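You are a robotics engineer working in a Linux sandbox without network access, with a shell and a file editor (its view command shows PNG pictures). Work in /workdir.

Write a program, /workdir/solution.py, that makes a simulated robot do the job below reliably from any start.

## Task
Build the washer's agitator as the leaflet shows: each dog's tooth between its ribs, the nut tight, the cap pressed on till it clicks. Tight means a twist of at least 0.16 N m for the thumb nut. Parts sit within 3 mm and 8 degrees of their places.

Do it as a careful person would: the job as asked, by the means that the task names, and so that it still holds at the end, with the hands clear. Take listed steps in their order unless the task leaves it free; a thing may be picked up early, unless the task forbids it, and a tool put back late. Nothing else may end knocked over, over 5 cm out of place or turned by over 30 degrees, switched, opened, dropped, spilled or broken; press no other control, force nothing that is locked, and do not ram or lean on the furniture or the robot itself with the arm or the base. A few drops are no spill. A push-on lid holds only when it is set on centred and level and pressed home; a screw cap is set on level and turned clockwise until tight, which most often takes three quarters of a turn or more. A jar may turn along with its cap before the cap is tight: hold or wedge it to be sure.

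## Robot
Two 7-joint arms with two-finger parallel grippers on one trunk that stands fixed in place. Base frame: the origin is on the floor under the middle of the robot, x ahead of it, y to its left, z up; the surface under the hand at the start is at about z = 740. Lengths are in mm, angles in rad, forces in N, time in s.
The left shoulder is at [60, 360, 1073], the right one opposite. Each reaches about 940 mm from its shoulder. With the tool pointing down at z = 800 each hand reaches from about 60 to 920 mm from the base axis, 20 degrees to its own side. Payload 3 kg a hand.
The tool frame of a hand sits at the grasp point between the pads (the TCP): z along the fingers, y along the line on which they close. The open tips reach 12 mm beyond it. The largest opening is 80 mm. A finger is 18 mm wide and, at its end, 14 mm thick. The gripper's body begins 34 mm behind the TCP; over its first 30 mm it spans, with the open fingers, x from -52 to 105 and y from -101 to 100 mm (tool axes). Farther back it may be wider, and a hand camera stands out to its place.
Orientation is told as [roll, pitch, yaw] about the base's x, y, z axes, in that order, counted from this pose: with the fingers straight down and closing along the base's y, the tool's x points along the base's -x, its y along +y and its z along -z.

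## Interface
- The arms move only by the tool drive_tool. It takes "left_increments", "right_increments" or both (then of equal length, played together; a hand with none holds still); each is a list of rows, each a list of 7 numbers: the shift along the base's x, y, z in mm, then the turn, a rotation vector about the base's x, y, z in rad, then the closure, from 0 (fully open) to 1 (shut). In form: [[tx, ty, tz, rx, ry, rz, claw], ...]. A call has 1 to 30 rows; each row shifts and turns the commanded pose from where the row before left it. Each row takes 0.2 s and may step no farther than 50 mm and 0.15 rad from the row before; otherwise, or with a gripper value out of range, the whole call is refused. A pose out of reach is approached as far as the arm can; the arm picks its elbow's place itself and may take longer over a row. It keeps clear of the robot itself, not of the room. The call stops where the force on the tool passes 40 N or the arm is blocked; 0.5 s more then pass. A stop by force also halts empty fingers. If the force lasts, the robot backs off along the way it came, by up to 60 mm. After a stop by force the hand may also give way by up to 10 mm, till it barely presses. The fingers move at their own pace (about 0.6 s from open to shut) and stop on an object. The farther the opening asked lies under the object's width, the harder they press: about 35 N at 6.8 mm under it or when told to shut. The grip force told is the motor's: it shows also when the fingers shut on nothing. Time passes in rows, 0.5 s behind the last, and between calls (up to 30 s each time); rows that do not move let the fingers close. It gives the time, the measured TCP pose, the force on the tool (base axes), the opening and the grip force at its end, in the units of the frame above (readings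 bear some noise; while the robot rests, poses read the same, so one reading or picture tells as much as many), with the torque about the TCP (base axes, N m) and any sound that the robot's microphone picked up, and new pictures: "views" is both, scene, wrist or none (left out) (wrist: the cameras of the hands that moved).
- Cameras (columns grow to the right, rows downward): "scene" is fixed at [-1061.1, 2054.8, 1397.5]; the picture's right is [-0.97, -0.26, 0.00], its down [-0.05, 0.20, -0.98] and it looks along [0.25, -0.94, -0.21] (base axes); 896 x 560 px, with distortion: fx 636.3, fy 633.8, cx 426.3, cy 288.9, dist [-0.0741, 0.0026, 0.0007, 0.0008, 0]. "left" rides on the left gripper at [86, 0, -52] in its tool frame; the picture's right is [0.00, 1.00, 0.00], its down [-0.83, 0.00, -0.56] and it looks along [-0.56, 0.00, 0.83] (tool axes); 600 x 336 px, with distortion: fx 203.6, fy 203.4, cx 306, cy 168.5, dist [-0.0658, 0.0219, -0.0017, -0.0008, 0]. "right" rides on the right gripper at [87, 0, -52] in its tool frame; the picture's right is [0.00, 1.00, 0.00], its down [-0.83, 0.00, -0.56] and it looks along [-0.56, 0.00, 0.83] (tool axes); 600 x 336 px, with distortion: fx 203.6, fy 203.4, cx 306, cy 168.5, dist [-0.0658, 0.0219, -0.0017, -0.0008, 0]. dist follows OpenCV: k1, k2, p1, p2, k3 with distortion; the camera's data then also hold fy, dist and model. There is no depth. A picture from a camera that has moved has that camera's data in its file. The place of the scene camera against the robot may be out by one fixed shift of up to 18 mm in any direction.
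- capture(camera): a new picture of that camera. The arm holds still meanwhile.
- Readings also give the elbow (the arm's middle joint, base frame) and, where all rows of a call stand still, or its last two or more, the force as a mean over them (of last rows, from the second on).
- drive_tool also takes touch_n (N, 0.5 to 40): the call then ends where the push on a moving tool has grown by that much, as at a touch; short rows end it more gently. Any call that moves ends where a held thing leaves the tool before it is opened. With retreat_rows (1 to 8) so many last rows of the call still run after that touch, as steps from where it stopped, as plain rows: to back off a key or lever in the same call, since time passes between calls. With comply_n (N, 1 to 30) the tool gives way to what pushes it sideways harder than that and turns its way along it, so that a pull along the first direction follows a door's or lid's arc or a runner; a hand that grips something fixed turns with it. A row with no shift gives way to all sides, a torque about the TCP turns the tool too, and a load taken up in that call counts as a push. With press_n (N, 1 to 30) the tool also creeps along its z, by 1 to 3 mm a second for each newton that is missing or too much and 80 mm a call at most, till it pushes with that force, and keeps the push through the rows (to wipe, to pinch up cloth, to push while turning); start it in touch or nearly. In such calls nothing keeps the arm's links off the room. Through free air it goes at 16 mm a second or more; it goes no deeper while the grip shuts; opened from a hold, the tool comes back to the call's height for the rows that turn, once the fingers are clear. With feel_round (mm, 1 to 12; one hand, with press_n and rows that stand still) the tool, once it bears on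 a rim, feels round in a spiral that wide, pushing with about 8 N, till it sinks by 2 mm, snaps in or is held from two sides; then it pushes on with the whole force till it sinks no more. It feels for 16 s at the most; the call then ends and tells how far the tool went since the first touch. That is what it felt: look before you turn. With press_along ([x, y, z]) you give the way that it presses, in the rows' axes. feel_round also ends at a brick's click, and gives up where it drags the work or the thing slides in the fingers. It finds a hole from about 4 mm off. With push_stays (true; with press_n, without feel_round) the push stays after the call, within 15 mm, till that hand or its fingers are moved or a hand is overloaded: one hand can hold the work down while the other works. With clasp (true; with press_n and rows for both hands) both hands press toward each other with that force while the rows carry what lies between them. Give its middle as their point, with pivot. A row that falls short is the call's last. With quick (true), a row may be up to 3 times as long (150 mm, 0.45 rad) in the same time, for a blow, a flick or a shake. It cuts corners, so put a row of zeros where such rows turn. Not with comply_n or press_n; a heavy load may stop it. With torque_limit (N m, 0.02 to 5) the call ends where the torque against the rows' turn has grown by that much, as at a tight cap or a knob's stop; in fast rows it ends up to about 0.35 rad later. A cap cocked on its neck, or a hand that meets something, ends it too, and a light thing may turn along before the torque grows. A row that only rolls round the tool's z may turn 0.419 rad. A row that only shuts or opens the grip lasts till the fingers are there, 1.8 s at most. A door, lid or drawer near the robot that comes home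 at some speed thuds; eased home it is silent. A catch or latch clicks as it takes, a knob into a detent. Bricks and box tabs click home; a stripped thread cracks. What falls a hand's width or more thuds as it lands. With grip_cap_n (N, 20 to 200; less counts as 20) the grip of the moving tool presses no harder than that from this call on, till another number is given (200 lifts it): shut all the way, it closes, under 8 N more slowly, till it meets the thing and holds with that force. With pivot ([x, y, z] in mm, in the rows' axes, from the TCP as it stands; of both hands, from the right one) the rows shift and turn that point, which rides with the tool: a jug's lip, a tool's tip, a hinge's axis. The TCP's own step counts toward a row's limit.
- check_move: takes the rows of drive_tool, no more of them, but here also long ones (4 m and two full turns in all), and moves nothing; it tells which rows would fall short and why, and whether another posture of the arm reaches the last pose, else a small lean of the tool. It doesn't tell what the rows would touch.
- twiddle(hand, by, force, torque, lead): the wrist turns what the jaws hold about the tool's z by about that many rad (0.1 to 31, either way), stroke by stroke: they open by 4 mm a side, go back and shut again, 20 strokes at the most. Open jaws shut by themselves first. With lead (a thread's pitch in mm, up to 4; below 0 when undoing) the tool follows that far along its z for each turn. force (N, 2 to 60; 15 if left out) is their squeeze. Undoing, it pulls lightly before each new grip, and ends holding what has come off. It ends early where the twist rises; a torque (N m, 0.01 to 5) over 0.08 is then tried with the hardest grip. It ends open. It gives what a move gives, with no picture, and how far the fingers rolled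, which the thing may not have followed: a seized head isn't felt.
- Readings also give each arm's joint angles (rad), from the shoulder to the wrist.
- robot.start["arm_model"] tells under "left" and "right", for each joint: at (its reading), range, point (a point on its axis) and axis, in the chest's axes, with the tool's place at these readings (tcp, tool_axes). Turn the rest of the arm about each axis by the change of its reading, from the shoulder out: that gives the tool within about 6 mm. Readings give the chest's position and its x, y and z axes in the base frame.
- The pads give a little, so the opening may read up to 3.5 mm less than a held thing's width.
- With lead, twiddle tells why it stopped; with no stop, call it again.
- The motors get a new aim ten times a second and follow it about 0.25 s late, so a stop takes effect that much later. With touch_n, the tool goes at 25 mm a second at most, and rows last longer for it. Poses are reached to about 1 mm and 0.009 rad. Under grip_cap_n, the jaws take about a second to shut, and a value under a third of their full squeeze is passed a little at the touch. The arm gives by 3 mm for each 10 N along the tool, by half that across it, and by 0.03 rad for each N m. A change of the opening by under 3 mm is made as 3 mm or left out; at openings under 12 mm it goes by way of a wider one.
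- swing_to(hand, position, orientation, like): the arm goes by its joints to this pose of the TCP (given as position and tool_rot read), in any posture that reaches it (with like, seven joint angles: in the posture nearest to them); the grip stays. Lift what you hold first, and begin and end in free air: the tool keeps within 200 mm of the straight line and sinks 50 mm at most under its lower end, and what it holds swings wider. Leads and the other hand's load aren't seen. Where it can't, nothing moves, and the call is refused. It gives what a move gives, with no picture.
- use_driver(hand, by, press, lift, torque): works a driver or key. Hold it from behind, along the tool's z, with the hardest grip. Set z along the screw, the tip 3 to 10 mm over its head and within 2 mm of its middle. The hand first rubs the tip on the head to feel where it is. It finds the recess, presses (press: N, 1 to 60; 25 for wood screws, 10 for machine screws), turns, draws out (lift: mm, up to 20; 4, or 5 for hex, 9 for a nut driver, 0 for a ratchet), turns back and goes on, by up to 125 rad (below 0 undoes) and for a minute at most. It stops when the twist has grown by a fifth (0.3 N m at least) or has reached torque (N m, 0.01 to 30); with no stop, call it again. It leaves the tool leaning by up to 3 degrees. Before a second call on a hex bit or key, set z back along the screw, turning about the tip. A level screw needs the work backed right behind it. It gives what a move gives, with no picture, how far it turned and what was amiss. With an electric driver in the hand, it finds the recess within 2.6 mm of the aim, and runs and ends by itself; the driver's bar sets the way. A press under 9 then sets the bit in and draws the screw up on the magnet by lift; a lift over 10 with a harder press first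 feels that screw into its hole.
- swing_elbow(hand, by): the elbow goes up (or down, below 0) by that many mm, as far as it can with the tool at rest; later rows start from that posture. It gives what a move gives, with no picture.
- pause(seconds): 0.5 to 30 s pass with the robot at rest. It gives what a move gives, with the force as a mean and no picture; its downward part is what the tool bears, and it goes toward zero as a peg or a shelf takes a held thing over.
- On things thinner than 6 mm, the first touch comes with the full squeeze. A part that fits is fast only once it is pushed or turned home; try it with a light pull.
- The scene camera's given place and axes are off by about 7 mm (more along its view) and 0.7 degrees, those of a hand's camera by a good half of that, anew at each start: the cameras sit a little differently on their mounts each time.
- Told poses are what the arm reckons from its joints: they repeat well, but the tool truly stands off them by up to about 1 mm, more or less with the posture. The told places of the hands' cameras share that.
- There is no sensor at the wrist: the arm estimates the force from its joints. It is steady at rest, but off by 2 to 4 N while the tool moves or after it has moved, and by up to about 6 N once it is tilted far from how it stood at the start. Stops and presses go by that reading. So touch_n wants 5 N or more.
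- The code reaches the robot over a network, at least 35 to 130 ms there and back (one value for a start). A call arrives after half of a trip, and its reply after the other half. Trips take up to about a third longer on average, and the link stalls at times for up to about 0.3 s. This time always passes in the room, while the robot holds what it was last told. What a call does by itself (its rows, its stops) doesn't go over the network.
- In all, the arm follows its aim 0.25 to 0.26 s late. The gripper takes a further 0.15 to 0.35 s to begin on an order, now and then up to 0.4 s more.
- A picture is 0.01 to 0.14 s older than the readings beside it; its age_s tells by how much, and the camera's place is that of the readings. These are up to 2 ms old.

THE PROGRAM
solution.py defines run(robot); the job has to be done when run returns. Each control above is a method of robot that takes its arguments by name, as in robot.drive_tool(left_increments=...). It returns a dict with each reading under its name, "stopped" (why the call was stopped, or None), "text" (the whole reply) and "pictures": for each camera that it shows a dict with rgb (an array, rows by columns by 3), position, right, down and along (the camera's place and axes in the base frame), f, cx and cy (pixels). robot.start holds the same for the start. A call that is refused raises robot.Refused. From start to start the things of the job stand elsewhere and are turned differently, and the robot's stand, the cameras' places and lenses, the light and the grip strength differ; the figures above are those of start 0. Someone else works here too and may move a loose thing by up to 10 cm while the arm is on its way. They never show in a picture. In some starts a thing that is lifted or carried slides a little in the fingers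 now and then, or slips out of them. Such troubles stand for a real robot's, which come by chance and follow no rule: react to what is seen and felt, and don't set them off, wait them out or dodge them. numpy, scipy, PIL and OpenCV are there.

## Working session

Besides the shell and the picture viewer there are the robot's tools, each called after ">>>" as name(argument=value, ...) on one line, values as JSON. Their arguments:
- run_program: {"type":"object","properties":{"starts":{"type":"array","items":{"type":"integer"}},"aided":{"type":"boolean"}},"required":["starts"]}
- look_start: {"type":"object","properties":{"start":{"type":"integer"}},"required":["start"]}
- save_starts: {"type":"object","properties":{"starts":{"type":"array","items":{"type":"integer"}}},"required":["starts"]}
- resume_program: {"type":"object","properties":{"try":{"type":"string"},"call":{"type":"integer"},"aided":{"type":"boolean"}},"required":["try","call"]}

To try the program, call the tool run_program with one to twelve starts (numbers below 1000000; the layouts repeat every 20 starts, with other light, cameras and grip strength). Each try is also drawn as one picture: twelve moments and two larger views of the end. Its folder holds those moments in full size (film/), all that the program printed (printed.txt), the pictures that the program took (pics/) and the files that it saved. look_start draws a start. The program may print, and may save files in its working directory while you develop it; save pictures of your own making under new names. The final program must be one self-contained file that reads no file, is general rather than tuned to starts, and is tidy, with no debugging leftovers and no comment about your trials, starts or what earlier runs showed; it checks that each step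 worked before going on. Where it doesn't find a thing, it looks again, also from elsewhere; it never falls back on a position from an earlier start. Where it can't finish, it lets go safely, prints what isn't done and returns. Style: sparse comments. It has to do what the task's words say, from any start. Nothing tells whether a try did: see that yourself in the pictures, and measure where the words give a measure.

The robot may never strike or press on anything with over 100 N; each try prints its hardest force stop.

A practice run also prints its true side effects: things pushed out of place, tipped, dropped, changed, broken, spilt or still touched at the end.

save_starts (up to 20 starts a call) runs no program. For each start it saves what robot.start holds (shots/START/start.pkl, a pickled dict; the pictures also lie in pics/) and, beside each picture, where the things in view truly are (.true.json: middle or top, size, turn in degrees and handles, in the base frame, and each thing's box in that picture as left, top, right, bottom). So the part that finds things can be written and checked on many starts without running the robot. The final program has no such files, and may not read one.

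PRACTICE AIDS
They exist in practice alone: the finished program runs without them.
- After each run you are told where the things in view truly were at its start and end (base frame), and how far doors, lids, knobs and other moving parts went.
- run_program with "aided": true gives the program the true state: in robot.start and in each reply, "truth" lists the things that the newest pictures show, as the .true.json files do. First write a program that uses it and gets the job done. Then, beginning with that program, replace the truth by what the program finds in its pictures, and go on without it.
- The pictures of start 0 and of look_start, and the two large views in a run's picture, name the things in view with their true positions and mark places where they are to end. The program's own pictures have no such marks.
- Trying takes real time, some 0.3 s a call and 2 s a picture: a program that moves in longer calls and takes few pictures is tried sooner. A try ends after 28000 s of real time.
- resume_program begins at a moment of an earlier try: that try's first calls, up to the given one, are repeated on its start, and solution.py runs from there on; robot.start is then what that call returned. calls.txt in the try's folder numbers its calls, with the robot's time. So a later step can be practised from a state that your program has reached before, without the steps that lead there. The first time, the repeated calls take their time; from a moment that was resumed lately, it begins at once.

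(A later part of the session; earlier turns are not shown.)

```bash
cd /workdir; sed -n 900,1210p solution.py
```

```text
        ways, owner = [], []
        for (k, route), whole in itertools.product(enumerate(routes), (-1, 0, 1)):
            swivel = wrap(route[0, 3] - self.aim[3]) + whole * 2 * math.pi
            route = route + [0, 0, 0, self.aim[3] + swivel - route[0, 3], 0]
            top = max(self.aim[2], route[0, 2])
            for least in {top, min(top, self.safe_height), TABLE + 340} if abs(swivel) < 5.5 else ():
                ways.append([no_lower(self.aim, least), no_lower(route[0], least), *route])
                owner.append(k)
        ways, points = np.array(ways), hand_points(80 * (1 - self.closure))
        if self.grip:
            points = np.vstack([points, self.grip.corners[::5]])
        ease = self.chain.follow(np.tile(self.joints, (len(ways), 1)), np.insert(ways, 0, self.aim, axis=1), room)
        ease = np.minimum(ease, room.clearance(ways[:, :3], points) / 40)
        detour = 0.01 * abs(ways[:, 2, 3] - self.aim[3]) + 1e-4 * (ways[:, :2, 2].mean(1) - self.aim[2])
        merit = np.minimum(ease, 0.3) - costs[owner] - detour
        for k in [k for k in np.argsort(-merit) if ease[k] > 0.03][:5]:
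            if "fall short" not in self.robot.check_move(**self.increments(self.rows(ways[k], 200, 0.7)[:30]))["text"]:
                return merit[k], owner[k], ways[k]
        return -np.inf, None, None

    def begin(self, routes, room, costs=0.0):
        """Picks the route that the arm follows best, in another posture if need be, and goes to its first station."""
        if not len(routes):
            raise NoWay("there is no room for the %s hand" % self.side)
        routes = np.array(routes)
        costs = np.zeros(len(routes)) + costs - np.min(costs)
        merit, number, way = self.way(routes, room, costs)
        gain = 0.25 if self.grip else 0.15
        if merit < 0.3 - gain:
            perched = np.array([[np.r_[perch, route[0, 3:]], no_lower(route[0], self.safe_height), *route]
                                for route in routes for perch in self.perches])
            postures, owner = self.chain.postures(perched[:, 0])
            ease = np.minimum(self.chain.ease(postures, room), self.chain.follow(postures, perched[owner], room))
            promise = np.minimum(ease, 0.3) + 0.05 * ease - costs[owner // len(self.perches)]
            for k in [k for k in np.argsort(-promise) if ease[k] > 0.03][:3]:
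                if promise[k] > merit + gain:
                    self.swing(perched[owner[k], 0], postures[k], room)
                    merit, number, way = self.way(routes, room, costs)
        if way is None:
            raise NoWay("the %s arm finds no way" % self.side)
        self.move(*way[:3])
        return number

    def rest(self, room, place):
        """Goes to a place high above everything, or part of the way, turned as suits the arm."""
        if np.linalg.norm(self.p - place) > 10:
            options = np.array(list(itertools.product((0, 0.5, 1), np.arange(-4, 5) * 0.5, (self.aim[4], 0.0))))
            back = (self.p - place) * [1, 1, 0]
            stations = [[[*(place + short * back), self.aim[3] + a, tilt]] for short, a, tilt in options]
            way = self.way(np.array(stations), room, 0.5 * options[:, 0])[2]
            if way is None:
                self.rise()
                way = [np.r_[place + 0.7 * back, self.aim[3:]]]
            self.move(*way)

    def park(self, room):
        self.rest(room, np.array([450, self.chain.side * 430, TABLE + 560]))

    def swing(self, station, posture, room):
        self.rest(room, station[:3])
        try:
            self.read(self.robot.swing_to(hand=self.side, position=station[:3].tolist(), like=posture.tolist(),
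                                          orientation=[0.0, float(station[4]), float(wrap(station[3]))]))
        except self.robot.Refused:
            return
        self.aim = self.station if self.stopped else station
        if self.stopped:
            raise Upset("the %s hand did not get through: %s" % (self.side, self.stopped))


# ---------------------------------------------------------------- the job

@dataclass(eq=False)
class Step:
    """How a kind of part is held, and where it belongs on its host.

    The tool takes it at the hold, leaning by the tilt, with the part turned by facing. The assembly is
    sighted from so far aside. The hand stops short of the seat where the rest is left to other means.
    """
    kind: Kind
    seats: list
    symmetry: int
    hold: tuple
    width: float
    opening: float
    tilt: float = 0.0
    aside: float = 0.0
    short: float = 0.0
    facing: float = 0.0
    host: Kind = BASE

    @property
    def grip(self):
        return Thing(self.kind, np.zeros(3), spin(self.facing)).relative(*pose_of(np.array([*self.hold, 0, self.tilt])))

    def turns(self, R):
        return R @ spin(np.arange(self.symmetry) * 2 * math.pi / self.symmetry)

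    def twist(self, part, other):
        """By how much a part is turned against another pose of it, in as far as that can be seen."""
        return wrap(part.yaw - other.yaw, 2 * math.pi / self.symmetry) if self.symmetry < ROUND else 0.0

    def leeway(self, shift, tip, yaw):
        return np.r_[np.resize(shift, 3), np.resize(tip, 2), yaw * (self.symmetry < ROUND)]


def across(width, *heights, count=12):
    """Clasps across a round part. A clasp is a point between the pads, the line that they close on, and their gap."""
    return [(UP * height, heading(k * 2 * math.pi / count), width) for height in heights for k in range(count)]


def on_shaft(height):
    return [(UP * height, np.eye(3))]


ROUND = 12
PINS = [(30 * heading(a) + 6 * UP, spin(a + QUARTER)) for a in (np.arange(4) + 0.5) * QUARTER]
DOGS = Step(DOG, PINS, 1, (-2, 6, 22.4), 24.2, 42, tilt=rad(20), facing=QUARTER, host=CAM)
STEPS = [Step(RING, on_shaft(79), ROUND, (2.5, 0, 16), 46.5, 66, tilt=rad(44), short=14),
         Step(CAM, on_shaft(88), 4, (2.5, 0, 22.6), 28.8, 48, tilt=rad(44), aside=70),
         DOGS,
         Step(AUGER, on_shaft(75), ROUND, (0, 0, 100), 54.3, 72, aside=70),
         Step(BEARING, on_shaft(180), ROUND, (0, 0, 13.5), 30.8, 48),
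         Step(NUT, on_shaft(188), ROUND, (0, 0, 14.5), 30.1, 46, short=8.4),
         Step(CAP, on_shaft(172), ROUND, (0, 0, 32), 56.4, 76, short=1.4)]
CLASPS = {RING: across(46.5, 4.8), CAM: across(28.8, 13, count=4), AUGER: across(54.3, 97.7),
          BEARING: across(30.8, 4.3), NUT: across(30.1, 7.8), CAP: across(56.4, 12, 28),
          DOG: [(np.array([x, 0, 9]), side * line, width)
                for x, line, width in zip((6, 0, 6), np.eye(3), (24.2, 12.5, 17.5)) for side in (-1, 1)]}
SIGHT_BIAS = 1.5
NUT_PITCH = 1.25
NUT_TORQUE = 0.25
FINE = (5, 3, 2, 1.5, 1.5)
ROUND_ABOUT = ((0, 10), (-90, 10), (90, 10), (180, 10))
HIGH_AND_LOW = ((0, 34), (0, 0), (-90, 0), (-90, 34), (90, 34), (90, 0))


def part_of(assembly, kind):
    return next(part for part in assembly.parts if part.kind is kind)


def is_level(part):
    return part.R[2, 2] > math.cos(rad(5))


def seated(step, assembly, seat):
    """The step's part as it would sit on a seat of the assembly."""
    host = part_of(assembly, step.host)
    return Thing(step.kind, host.world(seat[0]), host.R @ seat[1])


class Builder:
    def __init__(self, robot):
        self.robot = robot
        self.hands = [Hand(robot, "left"), Hand(robot, "right")]
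        self.room = Room()
        self.clue = None
        self.jolted = False

    @property
    def base(self):
        return self.room.all(BASE)[0]

    @property
    def holder(self):
        return next((hand for hand in self.hands if hand.grip), None)

    def call(self, side):
        """The hand on that side (left: positive), with the other one out of its way."""
        hand, other = self.hands if side > 0 else self.hands[::-1]
        other.park(self.room)
        return hand

    # ------------------------------------------------------------ looking

    def views(self, hand, at, distance, directions):
        """Shots of a point from those of the directions (azimuth and tilt, in degrees) that the arm can take."""
        options = np.array(list(itertools.product((0, -0.35, 0.35, -0.7, 0.7), (0, 60))))
        for azimuth, tilt in directions:
            stations = [vantage(at, distance + farther, rad(azimuth) + aside, rad(tilt)) for aside, farther in options]
            routes = np.array([[station, no_lower(station, HOVER + 22)] for station in stations])
            clear = self.room.clearance(routes, hand_points(80)) > 25
            try:
                hand.begin(routes[clear], self.room, abs(options[clear]) @ [0.1, 0.002])
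            except NoWay:
                continue
            yield hand.look()

    def survey(self, side):
        """Finds the base, learns from it how the hand's camera is mounted, then finds the rest."""
        hand = self.call(side)
        for x, y in ((520, 120), (450, 0), (580, -60)):
            for wide in self.views(hand, np.array([x, side * y, TABLE]), 470, [(0, 34)]):
                if BASE not in [thing.kind for thing in self.room.update(wide, (TRAY, BASE))]:
                    continue
                shots = list(self.views(hand, self.base.p + UP * 115, 260, HIGH_AND_LOW))
                if len(shots) >= 4 and calibrate(shots, self.base, self.room.all(TRAY)):
                    hand.camera.doubt = 0.7
                    self.base.p[2] = TABLE
                    self.room.place_leaflet([wide, *shots])
                    self.room.update(wide, LOOSE)
                    return
                hand.camera.mount[:] = 0
        raise Upset("the base is not found")

    def renew(self, hand, shot, kinds):
        """Brings what is known of these kinds up to date, and gives the things that the shot shows."""
        if not hand.grip:
            return self.room.update(shot, kinds)
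        others = [kind for kind in kinds if kind is not hand.grip.kind]
        return Room(self.room.things + [hand.held()]).update(shot, others)

    def examine(self, kind, spot):
        """Looks at a spot from all round, and gives the part there, if any."""
        shots = list(self.views(self.call(spot[1]), spot, 170 + kind.shape.reach, ROUND_ABOUT))
        for spot in self.room.hints(shots, kind, spot, 20 + kind.shape.reach)[:len(shots) > 1]:
            part = self.room.locate(shots, kind, spot)
            if part and kind.reversible and part.R[2, 2] < 0:
                part.put(part.world(2 * UP * kind.shape.middle), part.R * [1, -1, -1])
            if part and is_level(part) and abs(part.p[2] - self.room.floor(part.p)) < 3:
                self.room.things.append(self.room.upright(part))
            return part

    def find(self, kind):
        """A loose part of the kind. A missing one comes first: it is looked for all over, and may lie in any pose."""
        if not self.room.missing(kind):
            return self.room.all(kind)[0]
        likely = [tray.p[:2] for tray in self.room.all(TRAY)] if self.clue is None else [self.clue[:2]]
        table = sorted(itertools.product((430, 630), (-430, -220, 0, 220, 440)),
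                       key=lambda place: min((math.dist(place, spot) for spot in likely), default=0))
        for x, y in likely + table:
            at = np.array([x, y, TABLE])
            shots = list(self.views(self.call(y), at, 340, ((0, 20), (-90, 20), (90, 20))))
            for shot in shots:
                self.room.update(shot, [other for other in (TRAY, *LOOSE) if other is not kind])
            for spot in self.room.hints(shots, kind, at, 250):
                part = self.examine(kind, spot)
                if part:
                    return part
        raise GiveUp("the %s is not found" % kind.name)

    def sight(self, shots, step, part):
        """The assembly with the step's host just where these shots show it."""
        assembly = self.base.copy()
        fit(shots, [part_of(assembly, step.host)], [3, 3, 3, 0.002, 0.002, 0.04], FINE, [assembly, part])
        return assembly

    def sight_held(self, hand, step, shot):
        """The part in the hand, which may have slid, turned or tipped in the fingers."""
        axes = spin(hand.station[3])

        def fitted(yaw, leeway, reaches):
            part = hand.held()
            fit([shot], [part.put(part.p, spin(yaw) @ part.R)], leeway, reaches, self.room.things, axes)
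            return part

        yaws = (0, -0.13, 0.13, -0.26, 0.26) if step.symmetry < ROUND else (0,)
        level = max((fitted(yaw, step.leeway(3, 0.005, 0.05), FINE) for yaw in yaws), key=shot.match)
        tipped = fitted(step.twist(level, hand.held()), step.leeway(6, (0.005, 0.15), 0.05), (10, 8, *FINE))
        part = tipped if shot.match(tipped) > shot.match(level) + 0.08 else level
        if not shot.shows(part, leniency=0.08):
            raise Upset("the %s does not sit right in the fingers" % step.kind.name)
        hand.hold(part)

    # ------------------------------------------------------------ picking up

    def seats(self, step):
        """The free seats for the step's part, as poses in its host's frame, turned every way that fits."""
        host = part_of(self.base, step.host)
        taken = [host.local(rider.p) for rider in host.riders if rider.kind is step.kind]
        free = [(p, R) for p, R in step.seats if all(math.dist(p, other) > 10 for other in taken)]
        return [(p, turned) for p, R in free for turned in step.turns(R)]

    def descent(self, step, grip, part):
        """The stations from which the assembly is sighted, above the seated part's place and at it."""
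        goal = carrying(grip, part.p, part.R)
        above = raised(goal, HOVER - part.p[2])
        return np.array([above + np.r_[step.aside * heading(goal[3]), 0, 0], above, goal])

    def descents(self, step, grip):
        """For each free seat, the descent to it and how cramped that is for the hand."""
        descents = np.array([self.descent(step, grip, seated(step, self.base, seat)) for seat in self.seats(step)])
        clear = self.room.without(self.base).clearance(descents, hand_points(step.opening))
        return descents, np.maximum(25 - clear, 0) / 25

    def approach(self, hand, step, part):
        """Goes above a part, turned so that the arm can also take it to a seat.
        Gives the part's axes as it is to be held, or None where it cannot be taken in the usual way."""
        turns = step.turns(part.R)
        grasps = np.array([carrying(step.grip, part.p, R) for R in turns])
        picks = np.stack([raised(grasps, 130), grasps, raised(grasps, HOVER - part.p[2])], 1)
        clear = self.room.without(part).clearance(picks[:, :2], grasp_points(step.opening, step.width)[1])
        costs, usable = np.maximum(12 - clear, 0) / 40, np.flatnonzero(clear > 1)
        routes, owner, totals = [], [], []
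        for k, (descent, cramp), whole in itertools.product(usable, zip(*self.descents(step, step.grip)), (-1, 0, 1)):
            swivel = wrap(descent[0, 3] - grasps[k, 3]) + whole * 2 * math.pi
            if abs(swivel) < max(1.3, 5.5 / step.symmetry ** 0.6):
                routes.append(np.vstack([picks[k], descent + [0, 0, 0, grasps[k, 3] + swivel - descent[0, 3], 0]]))
                owner.append(k)
                totals.append(costs[k] + cramp)
        with contextlib.suppress(NoWay):
            return turns[owner[hand.begin(routes, self.room, totals)]]
        with contextlib.suppress(NoWay):
            return turns[usable[hand.begin(picks[usable], self.room, costs[usable])]]

    def pick(self, hand, step, part, R):
        hand.closure = 1 - step.opening / 80
        for above, kinds in ((35, LOOSE), (22, [step.kind])):
            was = part.copy()
            if part not in self.room.update(hand.look(), kinds):
                self.room = self.room.without(part)
```

```bash
cd /workdir; sed -n 1210,1510p solution.py
```

```text
                self.room = self.room.without(part)
                raise Upset("the %s is not where it was" % step.kind.name, was.p)
            if np.linalg.norm(part.p - was.p) > 12 or abs(step.twist(part, was)) > 0.3:
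                raise Upset("the %s has been moved" % step.kind.name)
            R = R @ spin(step.twist(part, was))
            grasp = carrying(step.grip, part.put(part.p, R).p, R)
            hand.settle(raised(grasp, above))
        self.grasp(hand, part, grasp, step.width)
        hand.grip.p[1] = step.grip.p[1]

    def grasp(self, hand, part, station, width):
        """Goes down on a part from just above it and shuts the fingers."""
        self.room = self.room.without(part)
        for _ in range(2):
            if hand.p[2] > station[2] + 2:
                hand.lower(station[2], 8, 5)
        if hand.p[2] > station[2] + 2:
            raise Upset("the fingers meet something at the %s" % part.kind.name, part.p)
        hand.jaws(0)
        if abs(hand.gap - width) > 2.5:
            raise Upset("the grip on the %s is not right" % part.kind.name, part.p)
        hand.hold(part)

    def headroom(self, part, stations, width):
        """How far above each of the stations the hand, coming down on a part, gets near something."""
        opened, swept = grasp_points(width + 12, width)
        least = np.zeros(len(stations))
        for height in (*np.arange(0, 15, 1.5), 20, 27, 35, 50):
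            points = placed(swept, raised(stations, height))
            clear = np.minimum(self.room.distance(points), points[..., 2] - self.room.floor(points)).min(1)
            spare = part.shape.distance(part.local(points[:, :len(opened)])).min(1)
            least[(clear < 0.7) | (spare < 2.2)] = height + 1.5
        return least

    def grasps(self, part):
        """Stations at which the fingers can take a part however it lies, each with its gap and cost, the best first."""
        R = part.R @ spin(math.atan2(part.R[2, 1], part.R[2, 0]) * (len(part.kind.yaws) == 1))
        options = []
        for point, line, width in CLASPS[part.kind]:
            line = R @ line
            if abs(line[2]) > (0.6 if part.kind is DOG else 0.2):
                continue
            azimuth = math.atan2(-line[0], line[1])
            stations = np.array([[*part.world(point) + shift * heading(azimuth), azimuth, tilt]
                                 for tilt in LEANS[LEANS > rad(-30)][1::2] for shift in (0, -3, 3, -6, 6)])
            for station, height in zip(stations, self.headroom(part, stations, width)):
                station = raised(station, height)
                grip = part.relative(*pose_of(station))
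                x, _, depth = grip.world(point)
                if abs(x) < 8 and depth < 10.5:
                    amiss = setting(grip, width + 12)[2]
                    cost = 0.2 * amiss + 0.6 * max(amiss - 0.25, 0) + abs(line[2]) / 2 + 0.02 * math.hypot(x, depth)
                    options.append([*station, width, cost])
        options = np.reshape(sorted(options, key=lambda option: option[6]), (-1, 7))
        return options[np.sort(np.unique(options[:, 3:5], axis=0, return_index=True)[1])][:60]

    def rescue(self, hand, part):
        """Takes a part that has toppled or lies awkwardly, and sets it down on a free spot."""
        self.room, self.clue = self.room.without(part), part.p
        options = self.grasps(part)
        if not len(options):
            raise Upset("there is no room for the fingers at the %s" % part.kind.name)
        routes = np.stack([raised(options[:, :5], 130), options[:, :5]], 1)
        chosen = options[hand.begin(routes, Room(self.room.things + [part]), options[:, 6])]
        station, width = chosen[:5], chosen[5]
        hand.closure = 1 - (width + 12) / 80
        hand.settle(raised(station, 30), 25)
        hand.lower(station[2] + 2, 8, 5)
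        hand.lower(station[2] - 2, 6, 1)
        hand.move(raised(hand.aim, 1))
        self.grasp(hand, part, station, width)
        hand.rise()
        self.put_down(hand)

    def put_down(self, hand):
        """Sets the held part on a free spot, as nearly upright as the hand can."""
        part, opening = hand.grip, hand.gap + 12
        tilt, height, _ = setting(part, opening)
        spots = np.array([(x, hand.chain.side * y, TABLE + 8) for x in range(420, 641, 20) for y in range(0, 441, 20)])
        far = np.linalg.norm(spots[:, :2] - [500, hand.chain.side * 220], axis=1)
        merit = np.minimum(self.room.distance(spots) - part.shape.reach, 70) - 0.06 * far
        merit += 50 * self.room.over_tray(spots, 65)
        routes, costs = [], []
        for _ in range(3):
            spot = spots[merit.argmax()]
            for azimuth in np.arange(12) * math.pi / 6:
                goal = np.array([*spot[:2], self.room.floor(spot) + height, azimuth, tilt])
                goal[:2] -= (pose_of(goal)[1] @ part.world(part.shape.middle))[:2]
                routes.append([raised(goal, 110), goal])
                costs.append(-merit.max() / 200)
            merit[np.linalg.norm(spots - spot, axis=1) < 70] = -np.inf
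        routes, points = np.array(routes), np.vstack([hand_points(opening), part.corners[::3]])
        chosen = routes[hand.begin(routes, self.room, costs + (20 - self.room.clearance(routes, points)).clip(0) / 15)]
        self.renew(hand, hand.look(), LOOSE)
        if self.room.clearance(chosen[None], points)[0] < 3:
            raise Upset("there is no room to set the %s down" % part.kind.name)
        hand.move(raised(hand.aim, -98), step=20)
        hand.lower(chosen[1, 2] - 2, 6, 2)
        self.clue = hand.held().p
        hand.jaws(opening)
        hand.move(raised(hand.aim, 40), step=10)
        hand.rise()

    # ------------------------------------------------------------ mounting

    def aim(self, hand, step, seat, shot):
        """The descent that seats the held part, by where a shot shows the seat."""
        part = seated(step, self.sight([shot], step, hand.held()), seat)
        part.p[2] = seated(step, self.base, seat).p[2] + SIGHT_BIAS
        descent = self.descent(step, hand.grip, part)
        descent[:, 3] = hand.aim[3] + wrap(descent[:, 3] - hand.aim[3])
        return descent

    def line_up(self, hand, step, seat):
        """Sights the held part against the assembly and goes just above the seat; gives the station that seats it."""
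        for _ in range(4):
            shot = hand.look()
            self.sight_held(hand, step, shot)
            if not self.renew(hand, shot, [BASE]):
                raise Upset("the base is not where it was")
            sighting, above, goal = self.aim(hand, step, seat, shot)
            if np.linalg.norm(sighting[:2] - hand.p[:2]) < 8:
                break
            hand.move(sighting)
        else:
            raise Upset("the %s cannot be lined up" % step.kind.name)
        hand.move(above)
        if step.host is CAM:
            hand.settle(raised(goal, 15), 20)
            goal = self.aim(hand, step, seat, hand.look())[2]
        hand.settle(raised(goal, 14 if step.host is CAM else STUD_TOP + 4 - TABLE - seat[0][2]), 20)
        return goal

    def insert(self, hand, step, stop):
        """Lowers the held part to a height, and helps it on where it catches."""
        deepest = stop - (0 if step.kind is RING else 5)
        for push in (lambda: hand.lower(deepest, 7, 2 if step.kind is DOG else 4), lambda: hand.lower(deepest, 8, 2),
                     lambda: hand.press(12), lambda: hand.press(12, feel_round=4)):
            push()
            if hand.p[2] < stop + 2:
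                return
        if hand.p[2] > stop + 4.5:
            raise Upset("the %s does not go on" % step.kind.name)

    def tighten(self, hand, step, seat_height):
        """Screws the nut down from the stud's tip; if it has slid in the fingers, they take it anew."""
        square = np.r_[hand.held().p + step.hold, hand.aim[3], 0]
        if np.linalg.norm((square[:3] - hand.p) * [1, 1, 0.5]) > 2.5 or abs(hand.aim[4]) > rad(2):
            seat_height += square[2] - hand.p[2]
            hand.jaws(step.opening)
            hand.settle(square)
        for _ in range(5):
            tight = hand.twiddle(20, NUT_PITCH, NUT_TORQUE)
            if tight or hand.p[2] < seat_height - 3:
                break
        if not tight or hand.p[2] > seat_height + 4:
            raise GiveUp("the thumb nut does not get tight on its seat")

    def click_on(self, hand, clicks):
        for push in (lambda: hand.press(20), lambda: hand.press(30), lambda: hand.lower(hand.aim[2] - 15, 36, 1)):
            if hand.clicks == clicks:
                push()
        if hand.clicks == clicks:
            raise GiveUp("the cap does not click")

    def mount(self, hand, step):
        descents, cramp = self.descents(step, hand.grip)
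        seat = self.seats(step)[hand.begin(descents, self.room, cramp)]
        goal, clicks = self.line_up(hand, step, seat), hand.clicks
        self.insert(hand, step, goal[2] + step.short)
        if step.kind is NUT:
            self.tighten(hand, step, goal[2])
        if step.kind is CAP:
            self.click_on(hand, clicks)
        hand.jaws(step.width + (8 if step.kind is DOG else 12))
        if step.kind in (NUT, CAP):
            self.count_in(step, seat)
        hand.move(raised(hand.aim, 35), step=10)
        near = hand.look()
        hand.rise()
        if step.kind not in (NUT, CAP) and not self.check([near, hand.look()], step, seat):
            raise Upset("the %s does not sit on its seat" % step.kind.name, self.base.p)

    def count_in(self, step, seat):
        part = seated(step, self.base, seat if step.kind is DOG else (seat[0], np.eye(3)))
        part_of(self.base, step.host).riders.append(part)

    def check(self, shots, step, seat):
        """Whether the shots show the step's part on a seat; if so, it counts to the assembly from now on."""
        assembly = self.sight(shots, step, seated(step, self.base, seat))
        due = seated(step, assembly, seat)
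        part = due.copy()
        fit(shots, [part], step.leeway((0.5, 0.5, 4), 0.03, 0.2), (8, *FINE), [assembly])
        shown = [shot.shows(part, [assembly], 0.05) for shot in shots]
        clearest = sorted(shot.match(part, [assembly]) for shot in shots)[-2:]
        sits = (abs(part.p[2] - due.p[2]) < 3 and abs(step.twist(part, due)) < rad(8) and is_level(part)
                and np.mean(clearest) > 0.5 and (True in shown or False not in shown))
        if sits:
            self.count_in(step, seat)
        return sits

    # ------------------------------------------------------------ the whole

    def free_hands(self):
        """Draws the hands back, finds the base again, and puts down what is held."""
        for hand in self.hands:
            hand.aim = hand.station if hand.stopped else hand.aim
            if hand.closure == 1 and not hand.grip:
                hand.jaws(hand.gap + 12)
            hand.rise()
        for base in self.room.all(BASE):
            hand = self.holder or self.call(base.p[1])
            for shot in self.views(hand, base.p, 450, ((0, 34), (-90, 20), (90, 20))):
                if self.renew(hand, shot, [BASE]):
                    break
        if self.holder:
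            self.put_down(self.holder)

    def review(self, step):
        """Looks at the assembly from all round, and counts in just those of the step's parts that sit right."""
        host = part_of(self.base, step.host)
        at = host.world(step.seats[0][0] * UP)
        shots = list(self.views(self.call(at[1]), at, 240, ROUND_ABOUT))
        if len(shots) > 1:
            host.riders = [rider for rider in host.riders if rider.kind is not step.kind]
            for seat in self.seats(step)[::step.symmetry]:
                self.check(shots, step, seat)

    def recover(self, step):
        """Starts afresh after an upset. A part lost over the assembly may be on its seat, or have jolted the dogs."""
        self.free_hands()
        if self.room.missing(step.kind) and self.clue is not None and math.dist(self.clue[:2], self.base.p[:2]) < 120:
            self.jolted = step.kind is AUGER
            if step.kind not in (NUT, CAP):
                self.review(step)

    def advance(self, step, side):
        """Mounts a part, or makes it ready to be picked up."""
        part = self.find(step.kind)
        if part in self.room.things and self.jolted and step.kind is AUGER:
            self.jolted = False
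            return self.review(DOGS)
        hand = self.call(side * part.p[1])
        R = self.approach(hand, step, part) if part in self.room.things else None
        if R is None:
            return self.rescue(hand, part)
        self.pick(hand, step, part, R)
        self.mount(hand, step)
        self.clue = None

    def undone(self):
        fitted = [part.kind for base in self.room.all(BASE) for part in base.parts]
        return [step for step in STEPS if fitted.count(step.kind) < len(step.seats)]

    def assemble(self):
        attempts, trouble, side = collections.Counter(), None, 1
        while self.undone():
            step = self.undone()[0]
            attempts[step] += 1
            if attempts[step] > 16 + 4 * len(step.seats):
                raise GiveUp(trouble or "the %s does not stay upright" % step.kind.name)
            try:
                if trouble:
                    self.recover(step)
                else:
                    self.advance(step, side)
                    side = 1
                trouble = None
            except Upset as upset:
                trouble, self.clue = upset, self.clue if upset.clue is None else upset.clue
                side = -side if isinstance(upset, NoWay) else 1

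    def build(self):
        try:
            for side in (1, -1):
                self.survey(side)
            self.assemble()
        except (GiveUp, Upset, self.robot.Refused) as reason:
            print("Stopped: %s. Not done: %s." % (reason, ", ".join(step.kind.name for step in self.undone())))
        for _ in range(3):
            try:
                if self.undone():
                    self.free_hands()
                for hand in self.hands:
                    hand.park(self.room)
                return
            except (Upset, self.robot.Refused) as reason:
                print("On clearing the hands: %s." % reason)


def run(robot):
    Builder(robot).build()
```

>>> run_program(starts=[120,121,122,123,124,125,126,127,128,129], aided=false)

```text
start 120: the program ran to its end; ended at 645 s after 300 calls; force stops 0; side effects: none; picture: runs/038_start120/film.png
truly, at the start (base frame, mm): agitator base middle [448.0, 19.0, 841.0], turned 100.0 degrees; thrust ring middle [583.0, 252.0, 748.0], turned -98.0 degrees; ratchet cam middle [589.0, 357.0, 753.0], turned -98.0 degrees; ratchet dog middle [424.0, 367.0, 753.0], turned -88.0 degrees; ratchet dog middle [413.0, 291.0, 753.0], turned -113.0 degrees; ratchet dog middle [493.0, 355.0, 753.0], turned -106.0 degrees; ratchet dog middle [482.0, 284.0, 753.0], turned -78.0 degrees; spiral auger middle [581.0, -317.0, 796.0], turned -89.0 degrees; bronze bearing middle [444.0, -244.0, 748.0], turned -89.0 degrees; thumb nut middle [420.0, -312.0, 751.0], turned -89.0 degrees; agitator cap middle [452.0, -387.0, 767.0], turned -89.0 degrees; blue ratchet tray middle [508.0, 323.0, 746.0], turned -98.0 degrees; blue auger tray middle [521.0, -318.0, 746.0], turned -89.0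 degrees; agitator leaflet middle [843.0, -16.0, 873.0], turned -75.0 degrees
truly, at the end (base frame, mm): agitator base middle [448.0, 19.0, 841.0], turned 100.0 degrees; ratchet cam middle [448.0, 19.0, 837.0], turned -79.0 degrees; ratchet dog middle [437.0, -9.0, 843.0], turned -123.0 degrees; ratchet dog middle [460.0, 47.0, 843.0], turned 56.0 degrees; ratchet dog middle [477.0, 7.0, 843.0], turned -35.0 degrees; ratchet dog middle [421.0, 31.0, 843.0], turned 146.0 degrees; spiral auger middle [449.0, 19.0, 868.0], turned -79.0 degrees; bronze bearing middle [448.0, 19.0, 924.0], turned -79.0 degrees; thumb nut middle [448.0, 19.0, 936.0], turned -78.0 degrees; agitator cap middle [449.0, 19.0, 935.0], turned -79.0 degrees

start 121: the program ran to its end; ended at 654 s after 325 calls; force stops 0; side effects: none; picture: runs/038_start121/film.png
truly, at the start (base frame, mm): agitator base middle [524.0, -48.0, 841.0], turned 71.0 degrees; thrust ring middle [605.0, 204.0, 748.0], turned -81.0 degrees; ratchet cam middle [579.0, 306.0, 753.0], turned -81.0 degrees; ratchet dog middle [419.0, 267.0, 753.0], turned -71.0 degrees; ratchet dog middle [431.0, 190.0, 753.0], turned -96.0 degrees; ratchet dog middle [489.0, 276.0, 753.0], turned -89.0 degrees; ratchet dog middle [499.0, 204.0, 753.0], turned -61.0 degrees; spiral auger middle [576.0, -386.0, 796.0], turned -90.0 degrees; bronze bearing middle [441.0, -310.0, 748.0], turned -90.0 degrees; thumb nut middle [416.0, -377.0, 751.0], turned -90.0 degrees; agitator cap middle [445.0, -453.0, 767.0], turned -90.0 degrees; blue auger tray middle [516.0, -385.0, 746.0], turned -90.0 degrees; blue ratchet tray middle [512.0, 250.0, 746.0], turned -81.0 degrees; agitator leaflet middle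 [819.0, -43.0, 873.0], turned -96.0 degrees
truly, at the end (base frame, mm): agitator base middle [524.0, -48.0, 841.0], turned 71.0 degrees; ratchet cam middle [524.0, -48.0, 837.0], turned -109.0 degrees; ratchet dog middle [506.0, -23.0, 843.0], turned 116.0 degrees; ratchet dog middle [542.0, -72.0, 843.0], turned -61.0 degrees; ratchet dog middle [500.0, -66.0, 843.0], turned -153.0 degrees; ratchet dog middle [548.0, -29.0, 843.0], turned 27.0 degrees; spiral auger middle [524.0, -48.0, 868.0], turned -79.0 degrees; bronze bearing middle [525.0, -48.0, 924.0], turned -79.0 degrees; agitator cap middle [524.0, -48.0, 935.0], turned -80.0 degrees

start 122: the program ran to its end; ended at 634 s after 301 calls; force stops 0; side effects: none; picture: runs/038_start122/film.png
truly, at the start (base frame, mm): agitator base middle [517.0, 76.0, 841.0], turned 72.0 degrees; thrust ring middle [579.0, 361.0, 748.0], turned -93.0 degrees; ratchet cam middle [575.0, 467.0, 753.0], turned -93.0 degrees; ratchet dog middle [410.0, 462.0, 753.0], turned -83.0 degrees; ratchet dog middle [406.0, 384.0, 753.0], turned -108.0 degrees; ratchet dog middle [480.0, 456.0, 753.0], turned -101.0 degrees; ratchet dog middle [476.0, 384.0, 753.0], turned -73.0 degrees; spiral auger middle [575.0, -230.0, 796.0], turned -84.0 degrees; bronze bearing middle [432.0, -171.0, 748.0], turned -84.0 degrees; thumb nut middle [415.0, -240.0, 751.0], turned -84.0 degrees; agitator cap middle [453.0, -312.0, 767.0], turned -84.0 degrees; blue ratchet tray middle [497.0, 426.0, 746.0], turned -93.0 degrees; blue auger tray middle [515.0, -237.0, 746.0], turned -84.0 degrees; agitator leaflet middle [831.0, 142.0, 873.0], turned -81.0 degrees; blue tape gun middle [511.0, 794.0,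 769.0], turned 10.0 degrees
truly, at the end (base frame, mm): agitator base middle [517.0, 76.0, 841.0], turned 71.0 degrees; ratchet cam middle [517.0, 76.0, 837.0], turned -110.0 degrees; ratchet dog middle [542.0, 94.0, 843.0], turned 27.0 degrees; ratchet dog middle [536.0, 51.0, 843.0], turned -65.0 degrees; ratchet dog middle [493.0, 58.0, 843.0], turned -155.0 degrees; ratchet dog middle [500.0, 101.0, 843.0], turned 116.0 degrees; spiral auger middle [518.0, 76.0, 868.0], turned -72.0 degrees; bronze bearing middle [517.0, 76.0, 924.0], turned -72.0 degrees; agitator cap middle [518.0, 76.0, 935.0], turned -72.0 degrees

start 123: the program ran to its end; ended at 647 s after 302 calls; force stops 0; side effects: none; picture: runs/038_start123/film.png
truly, at the start (base frame, mm): agitator base middle [601.0, 6.0, 841.0], turned -152.0 degrees; thrust ring middle [660.0, 232.0, 748.0], turned -91.0 degrees; ratchet cam middle [652.0, 337.0, 753.0], turned -91.0 degrees; ratchet dog middle [487.0, 325.0, 753.0], turned -81.0 degrees; ratchet dog middle [486.0, 247.0, 753.0], turned -106.0 degrees; ratchet dog middle [557.0, 322.0, 753.0], turned -99.0 degrees; ratchet dog middle [556.0, 250.0, 753.0], turned -71.0 degrees; spiral auger middle [619.0, -290.0, 796.0], turned -82.0 degrees; bronze bearing middle [475.0, -235.0, 748.0], turned -82.0 degrees; thumb nut middle [460.0, -305.0, 751.0], turned -82.0 degrees; agitator cap middle [500.0, -376.0, 767.0], turned -82.0 degrees; blue auger tray middle [560.0, -298.0, 746.0], turned -82.0 degrees; blue ratchet tray middle [576.0, 293.0, 746.0], turned -91.0 degrees; agitator leaflet middle [858.0, -28.0, 873.0], turned -89.0 degrees
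truly, at the end (base frame, mm): agitator base middle [601.0, 6.0, 841.0], turned -152.0 degrees; ratchet cam middle [601.0, 6.0, 837.0], turned -152.0 degrees; ratchet dog middle [631.0, 3.0, 843.0], turned -16.0 degrees; ratchet dog middle [571.0, 9.0, 843.0], turned 163.0 degrees; ratchet dog middle [598.0, -24.0, 843.0], turned -107.0 degrees; ratchet dog middle [604.0, 37.0, 843.0], turned 73.0 degrees; spiral auger middle [601.0, 6.0, 868.0], turned -84.0 degrees; agitator cap middle [601.0, 6.0, 935.0], turned -84.0 degrees

start 124: the program ran to its end; ended at 734 s after 382 calls; force stops 0; side effects: none; picture: runs/038_start124/film.png
truly, at the start (base frame, mm): agitator base middle [585.0, -54.0, 841.0], turned -3.0 degrees; thrust ring middle [635.0, 156.0, 748.0], turned -89.0 degrees; ratchet cam middle [624.0, 261.0, 753.0], turned -89.0 degrees; ratchet dog middle [460.0, 246.0, 753.0], turned -79.0 degrees; ratchet dog middle [461.0, 168.0, 753.0], turned -104.0 degrees; ratchet dog middle [530.0, 245.0, 753.0], turned -97.0 degrees; ratchet dog middle [531.0, 172.0, 753.0], turned -69.0 degrees; spiral auger middle [619.0, -314.0, 796.0], turned -83.0 degrees; bronze bearing middle [476.0, -257.0, 748.0], turned -83.0 degrees; thumb nut middle [459.0, -327.0, 751.0], turned -83.0 degrees; agitator cap middle [499.0, -398.0, 767.0], turned -83.0 degrees; blue ratchet tray middle [550.0, 216.0, 746.0], turned -89.0 degrees; blue auger tray middle [560.0, -322.0, 746.0], turned -83.0 degrees; agitator leaflet middle [859.0, -76.0, 873.0], turned -88.0 degrees
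truly, at the end (base frame, mm): agitator base middle [585.0, -54.0, 841.0], turned -3.0 degrees; ratchet cam middle [585.0, -54.0, 837.0], turned -93.0 degrees; ratchet dog middle [561.0, -36.0, 843.0], turned 132.0 degrees; ratchet dog middle [603.0, -30.0, 843.0], turned 43.0 degrees; ratchet dog middle [610.0, -72.0, 843.0], turned -47.0 degrees; ratchet dog middle [567.0, -79.0, 843.0], turned -138.0 degrees; spiral auger middle [585.0, -54.0, 868.0], turned -85.0 degrees; bronze bearing middle [585.0, -54.0, 924.0], turned -55.0 degrees; thumb nut middle [585.0, -54.0, 937.0], turned -118.0 degrees; agitator cap middle [499.0, -398.0, 767.0], turned -83.0 degrees
Stopped: the thumb nut does not get tight on its seat. Not done: thumb nut, cap.

start 125: the program ran to its end; ended at 772 s after 376 calls; force stops 0; side effects: none; picture: runs/038_start125/film.png
truly, at the start (base frame, mm): agitator base middle [494.0, -22.0, 841.0], turned -19.0 degrees; thrust ring middle [603.0, 256.0, 748.0], turned -81.0 degrees; ratchet cam middle [577.0, 359.0, 753.0], turned -81.0 degrees; ratchet dog middle [417.0, 319.0, 753.0], turned -71.0 degrees; ratchet dog middle [429.0, 243.0, 753.0], turned -96.0 degrees; ratchet dog middle [486.0, 328.0, 753.0], turned -89.0 degrees; ratchet dog middle [497.0, 257.0, 753.0], turned -61.0 degrees; spiral auger middle [580.0, -310.0, 796.0], turned -90.0 degrees; bronze bearing middle [445.0, -234.0, 748.0], turned -90.0 degrees; thumb nut middle [420.0, -301.0, 751.0], turned -90.0 degrees; agitator cap middle [449.0, -377.0, 767.0], turned -90.0 degrees; blue ratchet tray middle [510.0, 303.0, 746.0], turned -81.0 degrees; agitator leaflet middle [824.0, -56.0, 873.0], turned -91.0 degrees; blue auger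 tray middle [520.0, -309.0, 746.0], turned -90.0 degrees
truly, at the end (base frame, mm): agitator base middle [494.0, -22.0, 841.0], turned -19.0 degrees; ratchet cam middle [494.0, -22.0, 837.0], turned -107.0 degrees; ratchet dog middle [513.0, -45.0, 843.0], turned -62.0 degrees; ratchet dog middle [475.0, 3.0, 843.0], turned 118.0 degrees; ratchet dog middle [470.0, -41.0, 843.0], turned -154.0 degrees; ratchet dog middle [518.0, -2.0, 843.0], turned 27.0 degrees; spiral auger middle [494.0, -21.0, 868.0], turned -79.0 degrees; bronze bearing middle [494.0, -22.0, 924.0], turned -81.0 degrees; agitator cap middle [494.0, -21.0, 935.0], turned -83.0 degrees

start 126: the program ran to its end; ended at 740 s after 359 calls; force stops 0; side effects: none; picture: runs/038_start126/film.png
truly, at the start (base frame, mm): agitator base middle [602.0, 47.0, 841.0], turned 97.0 degrees; thrust ring middle [628.0, 305.0, 748.0], turned -90.0 degrees; ratchet cam middle [618.0, 410.0, 753.0], turned -90.0 degrees; ratchet dog middle [454.0, 396.0, 753.0], turned -80.0 degrees; ratchet dog middle [454.0, 318.0, 753.0], turned -105.0 degrees; ratchet dog middle [524.0, 394.0, 753.0], turned -98.0 degrees; ratchet dog middle [524.0, 322.0, 753.0], turned -70.0 degrees; spiral auger middle [637.0, -222.0, 796.0], turned -91.0 degrees; bronze bearing middle [504.0, -144.0, 748.0], turned -91.0 degrees; thumb nut middle [477.0, -210.0, 751.0], turned -91.0 degrees; agitator cap middle [506.0, -287.0, 767.0], turned -91.0 degrees; blue ratchet tray middle [543.0, 365.0, 746.0], turned -90.0 degrees; blue auger tray middle [577.0, -220.0, 746.0], turned -91.0 degrees; agitator leaflet middle [893.0, 70.0, 873.0], turned -82.0 degrees
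truly, at the end (base frame, mm): agitator base middle [602.0, 47.0, 841.0], turned 97.0 degrees; ratchet cam middle [602.0, 47.0, 837.0], turned -174.0 degrees; ratchet dog middle [617.0, 74.0, 843.0], turned 52.0 degrees; ratchet dog middle [629.0, 32.0, 843.0], turned -38.0 degrees; ratchet dog middle [588.0, 20.0, 843.0], turned -129.0 degrees; ratchet dog middle [576.0, 61.0, 843.0], turned 141.0 degrees; spiral auger middle [603.0, 46.0, 868.0], turned -85.0 degrees; bronze bearing middle [602.0, 47.0, 924.0], turned -85.0 degrees; thumb nut middle [602.0, 47.0, 936.0], turned -75.0 degrees; agitator cap middle [603.0, 46.0, 935.0], turned -84.0 degrees

start 127: the program ran to its end; ended at 613 s after 294 calls; force stops 0; side effects: none; picture: runs/038_start127/film.png
truly, at the start (base frame, mm): agitator base middle [435.0, 4.0, 841.0], turned 96.0 degrees; thrust ring middle [525.0, 250.0, 748.0], turned -97.0 degrees; ratchet cam middle [527.0, 355.0, 753.0], turned -97.0 degrees; ratchet dog middle [362.0, 360.0, 753.0], turned -87.0 degrees; ratchet dog middle [353.0, 283.0, 753.0], turned -112.0 degrees; ratchet dog middle [431.0, 350.0, 753.0], turned -105.0 degrees; ratchet dog middle [423.0, 278.0, 753.0], turned -77.0 degrees; spiral auger middle [520.0, -273.0, 796.0], turned -83.0 degrees; agitator cap middle [400.0, -357.0, 767.0], turned -83.0 degrees; blue ratchet tray middle [447.0, 319.0, 746.0], turned -97.0 degrees; agitator leaflet middle [786.0, -88.0, 873.0], turned -89.0 degrees; blue auger tray middle [461.0, -281.0, 746.0], turned -83.0 degrees
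truly, at the end (base frame, mm): agitator base middle [435.0, 4.0, 841.0], turned 96.0 degrees; ratchet cam middle [435.0, 3.0, 837.0], turned -84.0 degrees; ratchet dog middle [463.0, -11.0, 843.0], turned -38.0 degrees; ratchet dog middle [421.0, -24.0, 843.0], turned -129.0 degrees; ratchet dog middle [449.0, 30.0, 843.0], turned 51.0 degrees; ratchet dog middle [408.0, 17.0, 843.0], turned 140.0 degrees; spiral auger middle [434.0, 4.0, 868.0], turned -77.0 degrees; bronze bearing middle [435.0, 4.0, 924.0], turned -77.0 degrees; thumb nut middle [435.0, 4.0, 936.0], turned -75.0 degrees; agitator cap middle [434.0, 4.0, 935.0], turned -77.0 degrees

start 128: the program ran to its end; ended at 605 s after 295 calls; force stops 0; side effects: none; picture: runs/038_start128/film.png
truly, at the start (base frame, mm): agitator base middle [483.0, 38.0, 841.0], turned -85.0 degrees; thrust ring middle [570.0, 250.0, 748.0], turned -96.0 degrees; ratchet cam middle [571.0, 356.0, 753.0], turned -96.0 degrees; ratchet dog middle [406.0, 359.0, 753.0], turned -86.0 degrees; ratchet dog middle [398.0, 281.0, 753.0], turned -111.0 degrees; ratchet dog middle [475.0, 350.0, 753.0], turned -104.0 degrees; ratchet dog middle [468.0, 278.0, 753.0], turned -76.0 degrees; spiral auger middle [573.0, -254.0, 796.0], turned -89.0 degrees; bronze bearing middle [437.0, -180.0, 748.0], turned -89.0 degrees; thumb nut middle [413.0, -247.0, 751.0], turned -89.0 degrees; agitator cap middle [443.0, -323.0, 767.0], turned -89.0 degrees; blue ratchet tray middle [491.0, 319.0, 746.0], turned -96.0 degrees; agitator leaflet middle [818.0, -76.0, 873.0], turned -80.0 degrees; blue auger tray middle [513.0, -254.0, 746.0], turned -89.0 degrees
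truly, at the end (base frame, mm): agitator base middle [483.0, 38.0, 841.0], turned -85.0 degrees; ratchet cam middle [484.0, 38.0, 837.0], turned -84.0 degrees; ratchet dog middle [511.0, 24.0, 843.0], turned -41.0 degrees; ratchet dog middle [498.0, 65.0, 843.0], turned 50.0 degrees; ratchet dog middle [470.0, 11.0, 843.0], turned -129.0 degrees; ratchet dog middle [457.0, 52.0, 843.0], turned 142.0 degrees; spiral auger middle [484.0, 38.0, 868.0], turned -84.0 degrees; bronze bearing middle [484.0, 38.0, 924.0], turned -85.0 degrees; thumb nut middle [483.0, 38.0, 936.0], turned -82.0 degrees; agitator cap middle [484.0, 38.0, 935.0], turned -86.0 degrees

start 129: the program ran to its end; ended at 1016 s after 493 calls; force stops 0; side effects: none; picture: runs/038_start129/film.png
truly, at the start (base frame, mm): agitator base middle [470.0, -101.0, 841.0], turned -14.0 degrees; thrust ring middle [635.0, 173.0, 748.0], turned -87.0 degrees; ratchet cam middle [620.0, 278.0, 753.0], turned -87.0 degrees; ratchet dog middle [456.0, 255.0, 753.0], turned -77.0 degrees; ratchet dog middle [460.0, 178.0, 753.0], turned -102.0 degrees; ratchet dog middle [526.0, 257.0, 753.0], turned -95.0 degrees; ratchet dog middle [530.0, 185.0, 753.0], turned -67.0 degrees; spiral auger middle [633.0, -400.0, 796.0], turned -93.0 degrees; bronze bearing middle [502.0, -318.0, 748.0], turned -93.0 degrees; thumb nut middle [474.0, -383.0, 751.0], turned -93.0 degrees; agitator cap middle [500.0, -461.0, 767.0], turned -93.0 degrees; blue ratchet tray middle [547.0, 229.0, 746.0], turned -87.0 degrees; blue auger tray middle [573.0, -396.0, 746.0], turned -93.0 degrees; agitator leaflet middle [871.0, -12.0, 873.0], turned -104.0 degrees
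truly, at the end (base frame, mm): agitator base middle [470.0, -101.0, 841.0], turned -14.0 degrees; ratchet cam middle [470.0, -101.0, 837.0], turned 165.0 degrees; ratchet dog middle [447.0, -121.0, 843.0], turned -150.0 degrees; ratchet dog middle [450.0, -78.0, 843.0], turned 120.0 degrees; ratchet dog middle [490.0, -124.0, 843.0], turned -59.0 degrees; ratchet dog middle [493.0, -81.0, 843.0], turned 36.0 degrees; spiral auger middle [470.0, -101.0, 868.0], turned -108.0 degrees; agitator cap middle [470.0, -101.0, 935.0], turned -110.0 degrees
```

```bash
cd /workdir/runs/038_start124; ls; ls pics | tail -30; tail -75 calls.txt | cut -c1-260
```

```text
calls.txt
film
film.png
pics
printed.txt
solution.py
336_left.json
336_left.png
342_right.json
342_right.png
347_right.json
347_right.png
356_right.json
356_right.png
367_right.json
367_right.png
369_right.json
369_right.png
372_right.json
372_right.png
377_right.json
377_right.png
383_right.json
383_right.png
393_right.json
393_right.png
395_right.json
395_right.png
398_right.json
398_right.png
400_right.json
400_right.png
406_right.json
406_right.png
423_right.json
423_right.png
308 509.9 s drive_tool
309 510.6 s drive_tool
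310 511.6 s drive_tool
311 512.6 s drive_tool
312 513.5 s drive_tool
313 514.5 s drive_tool
314 516.0 s drive_tool
315 517.6 s drive_tool
316 518.1 s check_move
317 521.0 s drive_tool
318 521.7 s drive_tool
319 523.2 s drive_tool
320 524.2 s drive_tool
321 525.1 s drive_tool
322 526.1 s drive_tool
323 527.0 s drive_tool
324 533.6 s drive_tool
325 535.3 s drive_tool
326 536.3 s drive_tool
327 537.8 s drive_tool
328 538.6 s drive_tool
329 539.7 s drive_tool
330 540.5 s drive_tool
331 542.3 s check_move
332 544.9 s drive_tool
333 546.0 s drive_tool
334 547.6 s drive_tool
335 548.5 s drive_tool
336 549.5 s drive_tool
337 550.4 s drive_tool
338 551.1 s drive_tool
339 552.1 s drive_tool
340 553.7 s drive_tool
341 555.3 s drive_tool
342 555.6 s check_move
343 558.6 s drive_tool
344 559.3 s drive_tool
345 560.6 s drive_tool
346 561.6 s drive_tool
347 562.5 s drive_tool
348 563.5 s drive_tool
349 565.5 s drive_tool
350 567.3 s drive_tool
351 568.4 s drive_tool
352 570.0 s drive_tool
353 570.7 s drive_tool
354 571.6 s drive_tool
355 572.4 s drive_tool
356 574.2 s check_move
357 577.0 s drive_tool
358 578.2 s drive_tool
359 579.7 s drive_tool
360 580.5 s drive_tool
361 581.5 s drive_tool
362 583.0 s drive_tool
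363 584.7 s drive_tool
364 585.0 s check_move
365 588.1 s drive_tool
366 588.9 s drive_tool
367 590.3 s drive_tool
368 591.2 s drive_tool
369 592.1 s drive_tool
370 593.4 s drive_tool
371 594.7 s drive_tool
372 596.8 s drive_tool
373 598.2 s drive_tool
374 599.1 s drive_tool
375 661.5 s twiddle
376 724.8 s twiddle
377 726.0 s drive_tool
378 726.3 s check_move
379 728.6 s drive_tool
380 729.4 s drive_tool
381 730.7 s check_move
382 733.6 s drive_tool
```

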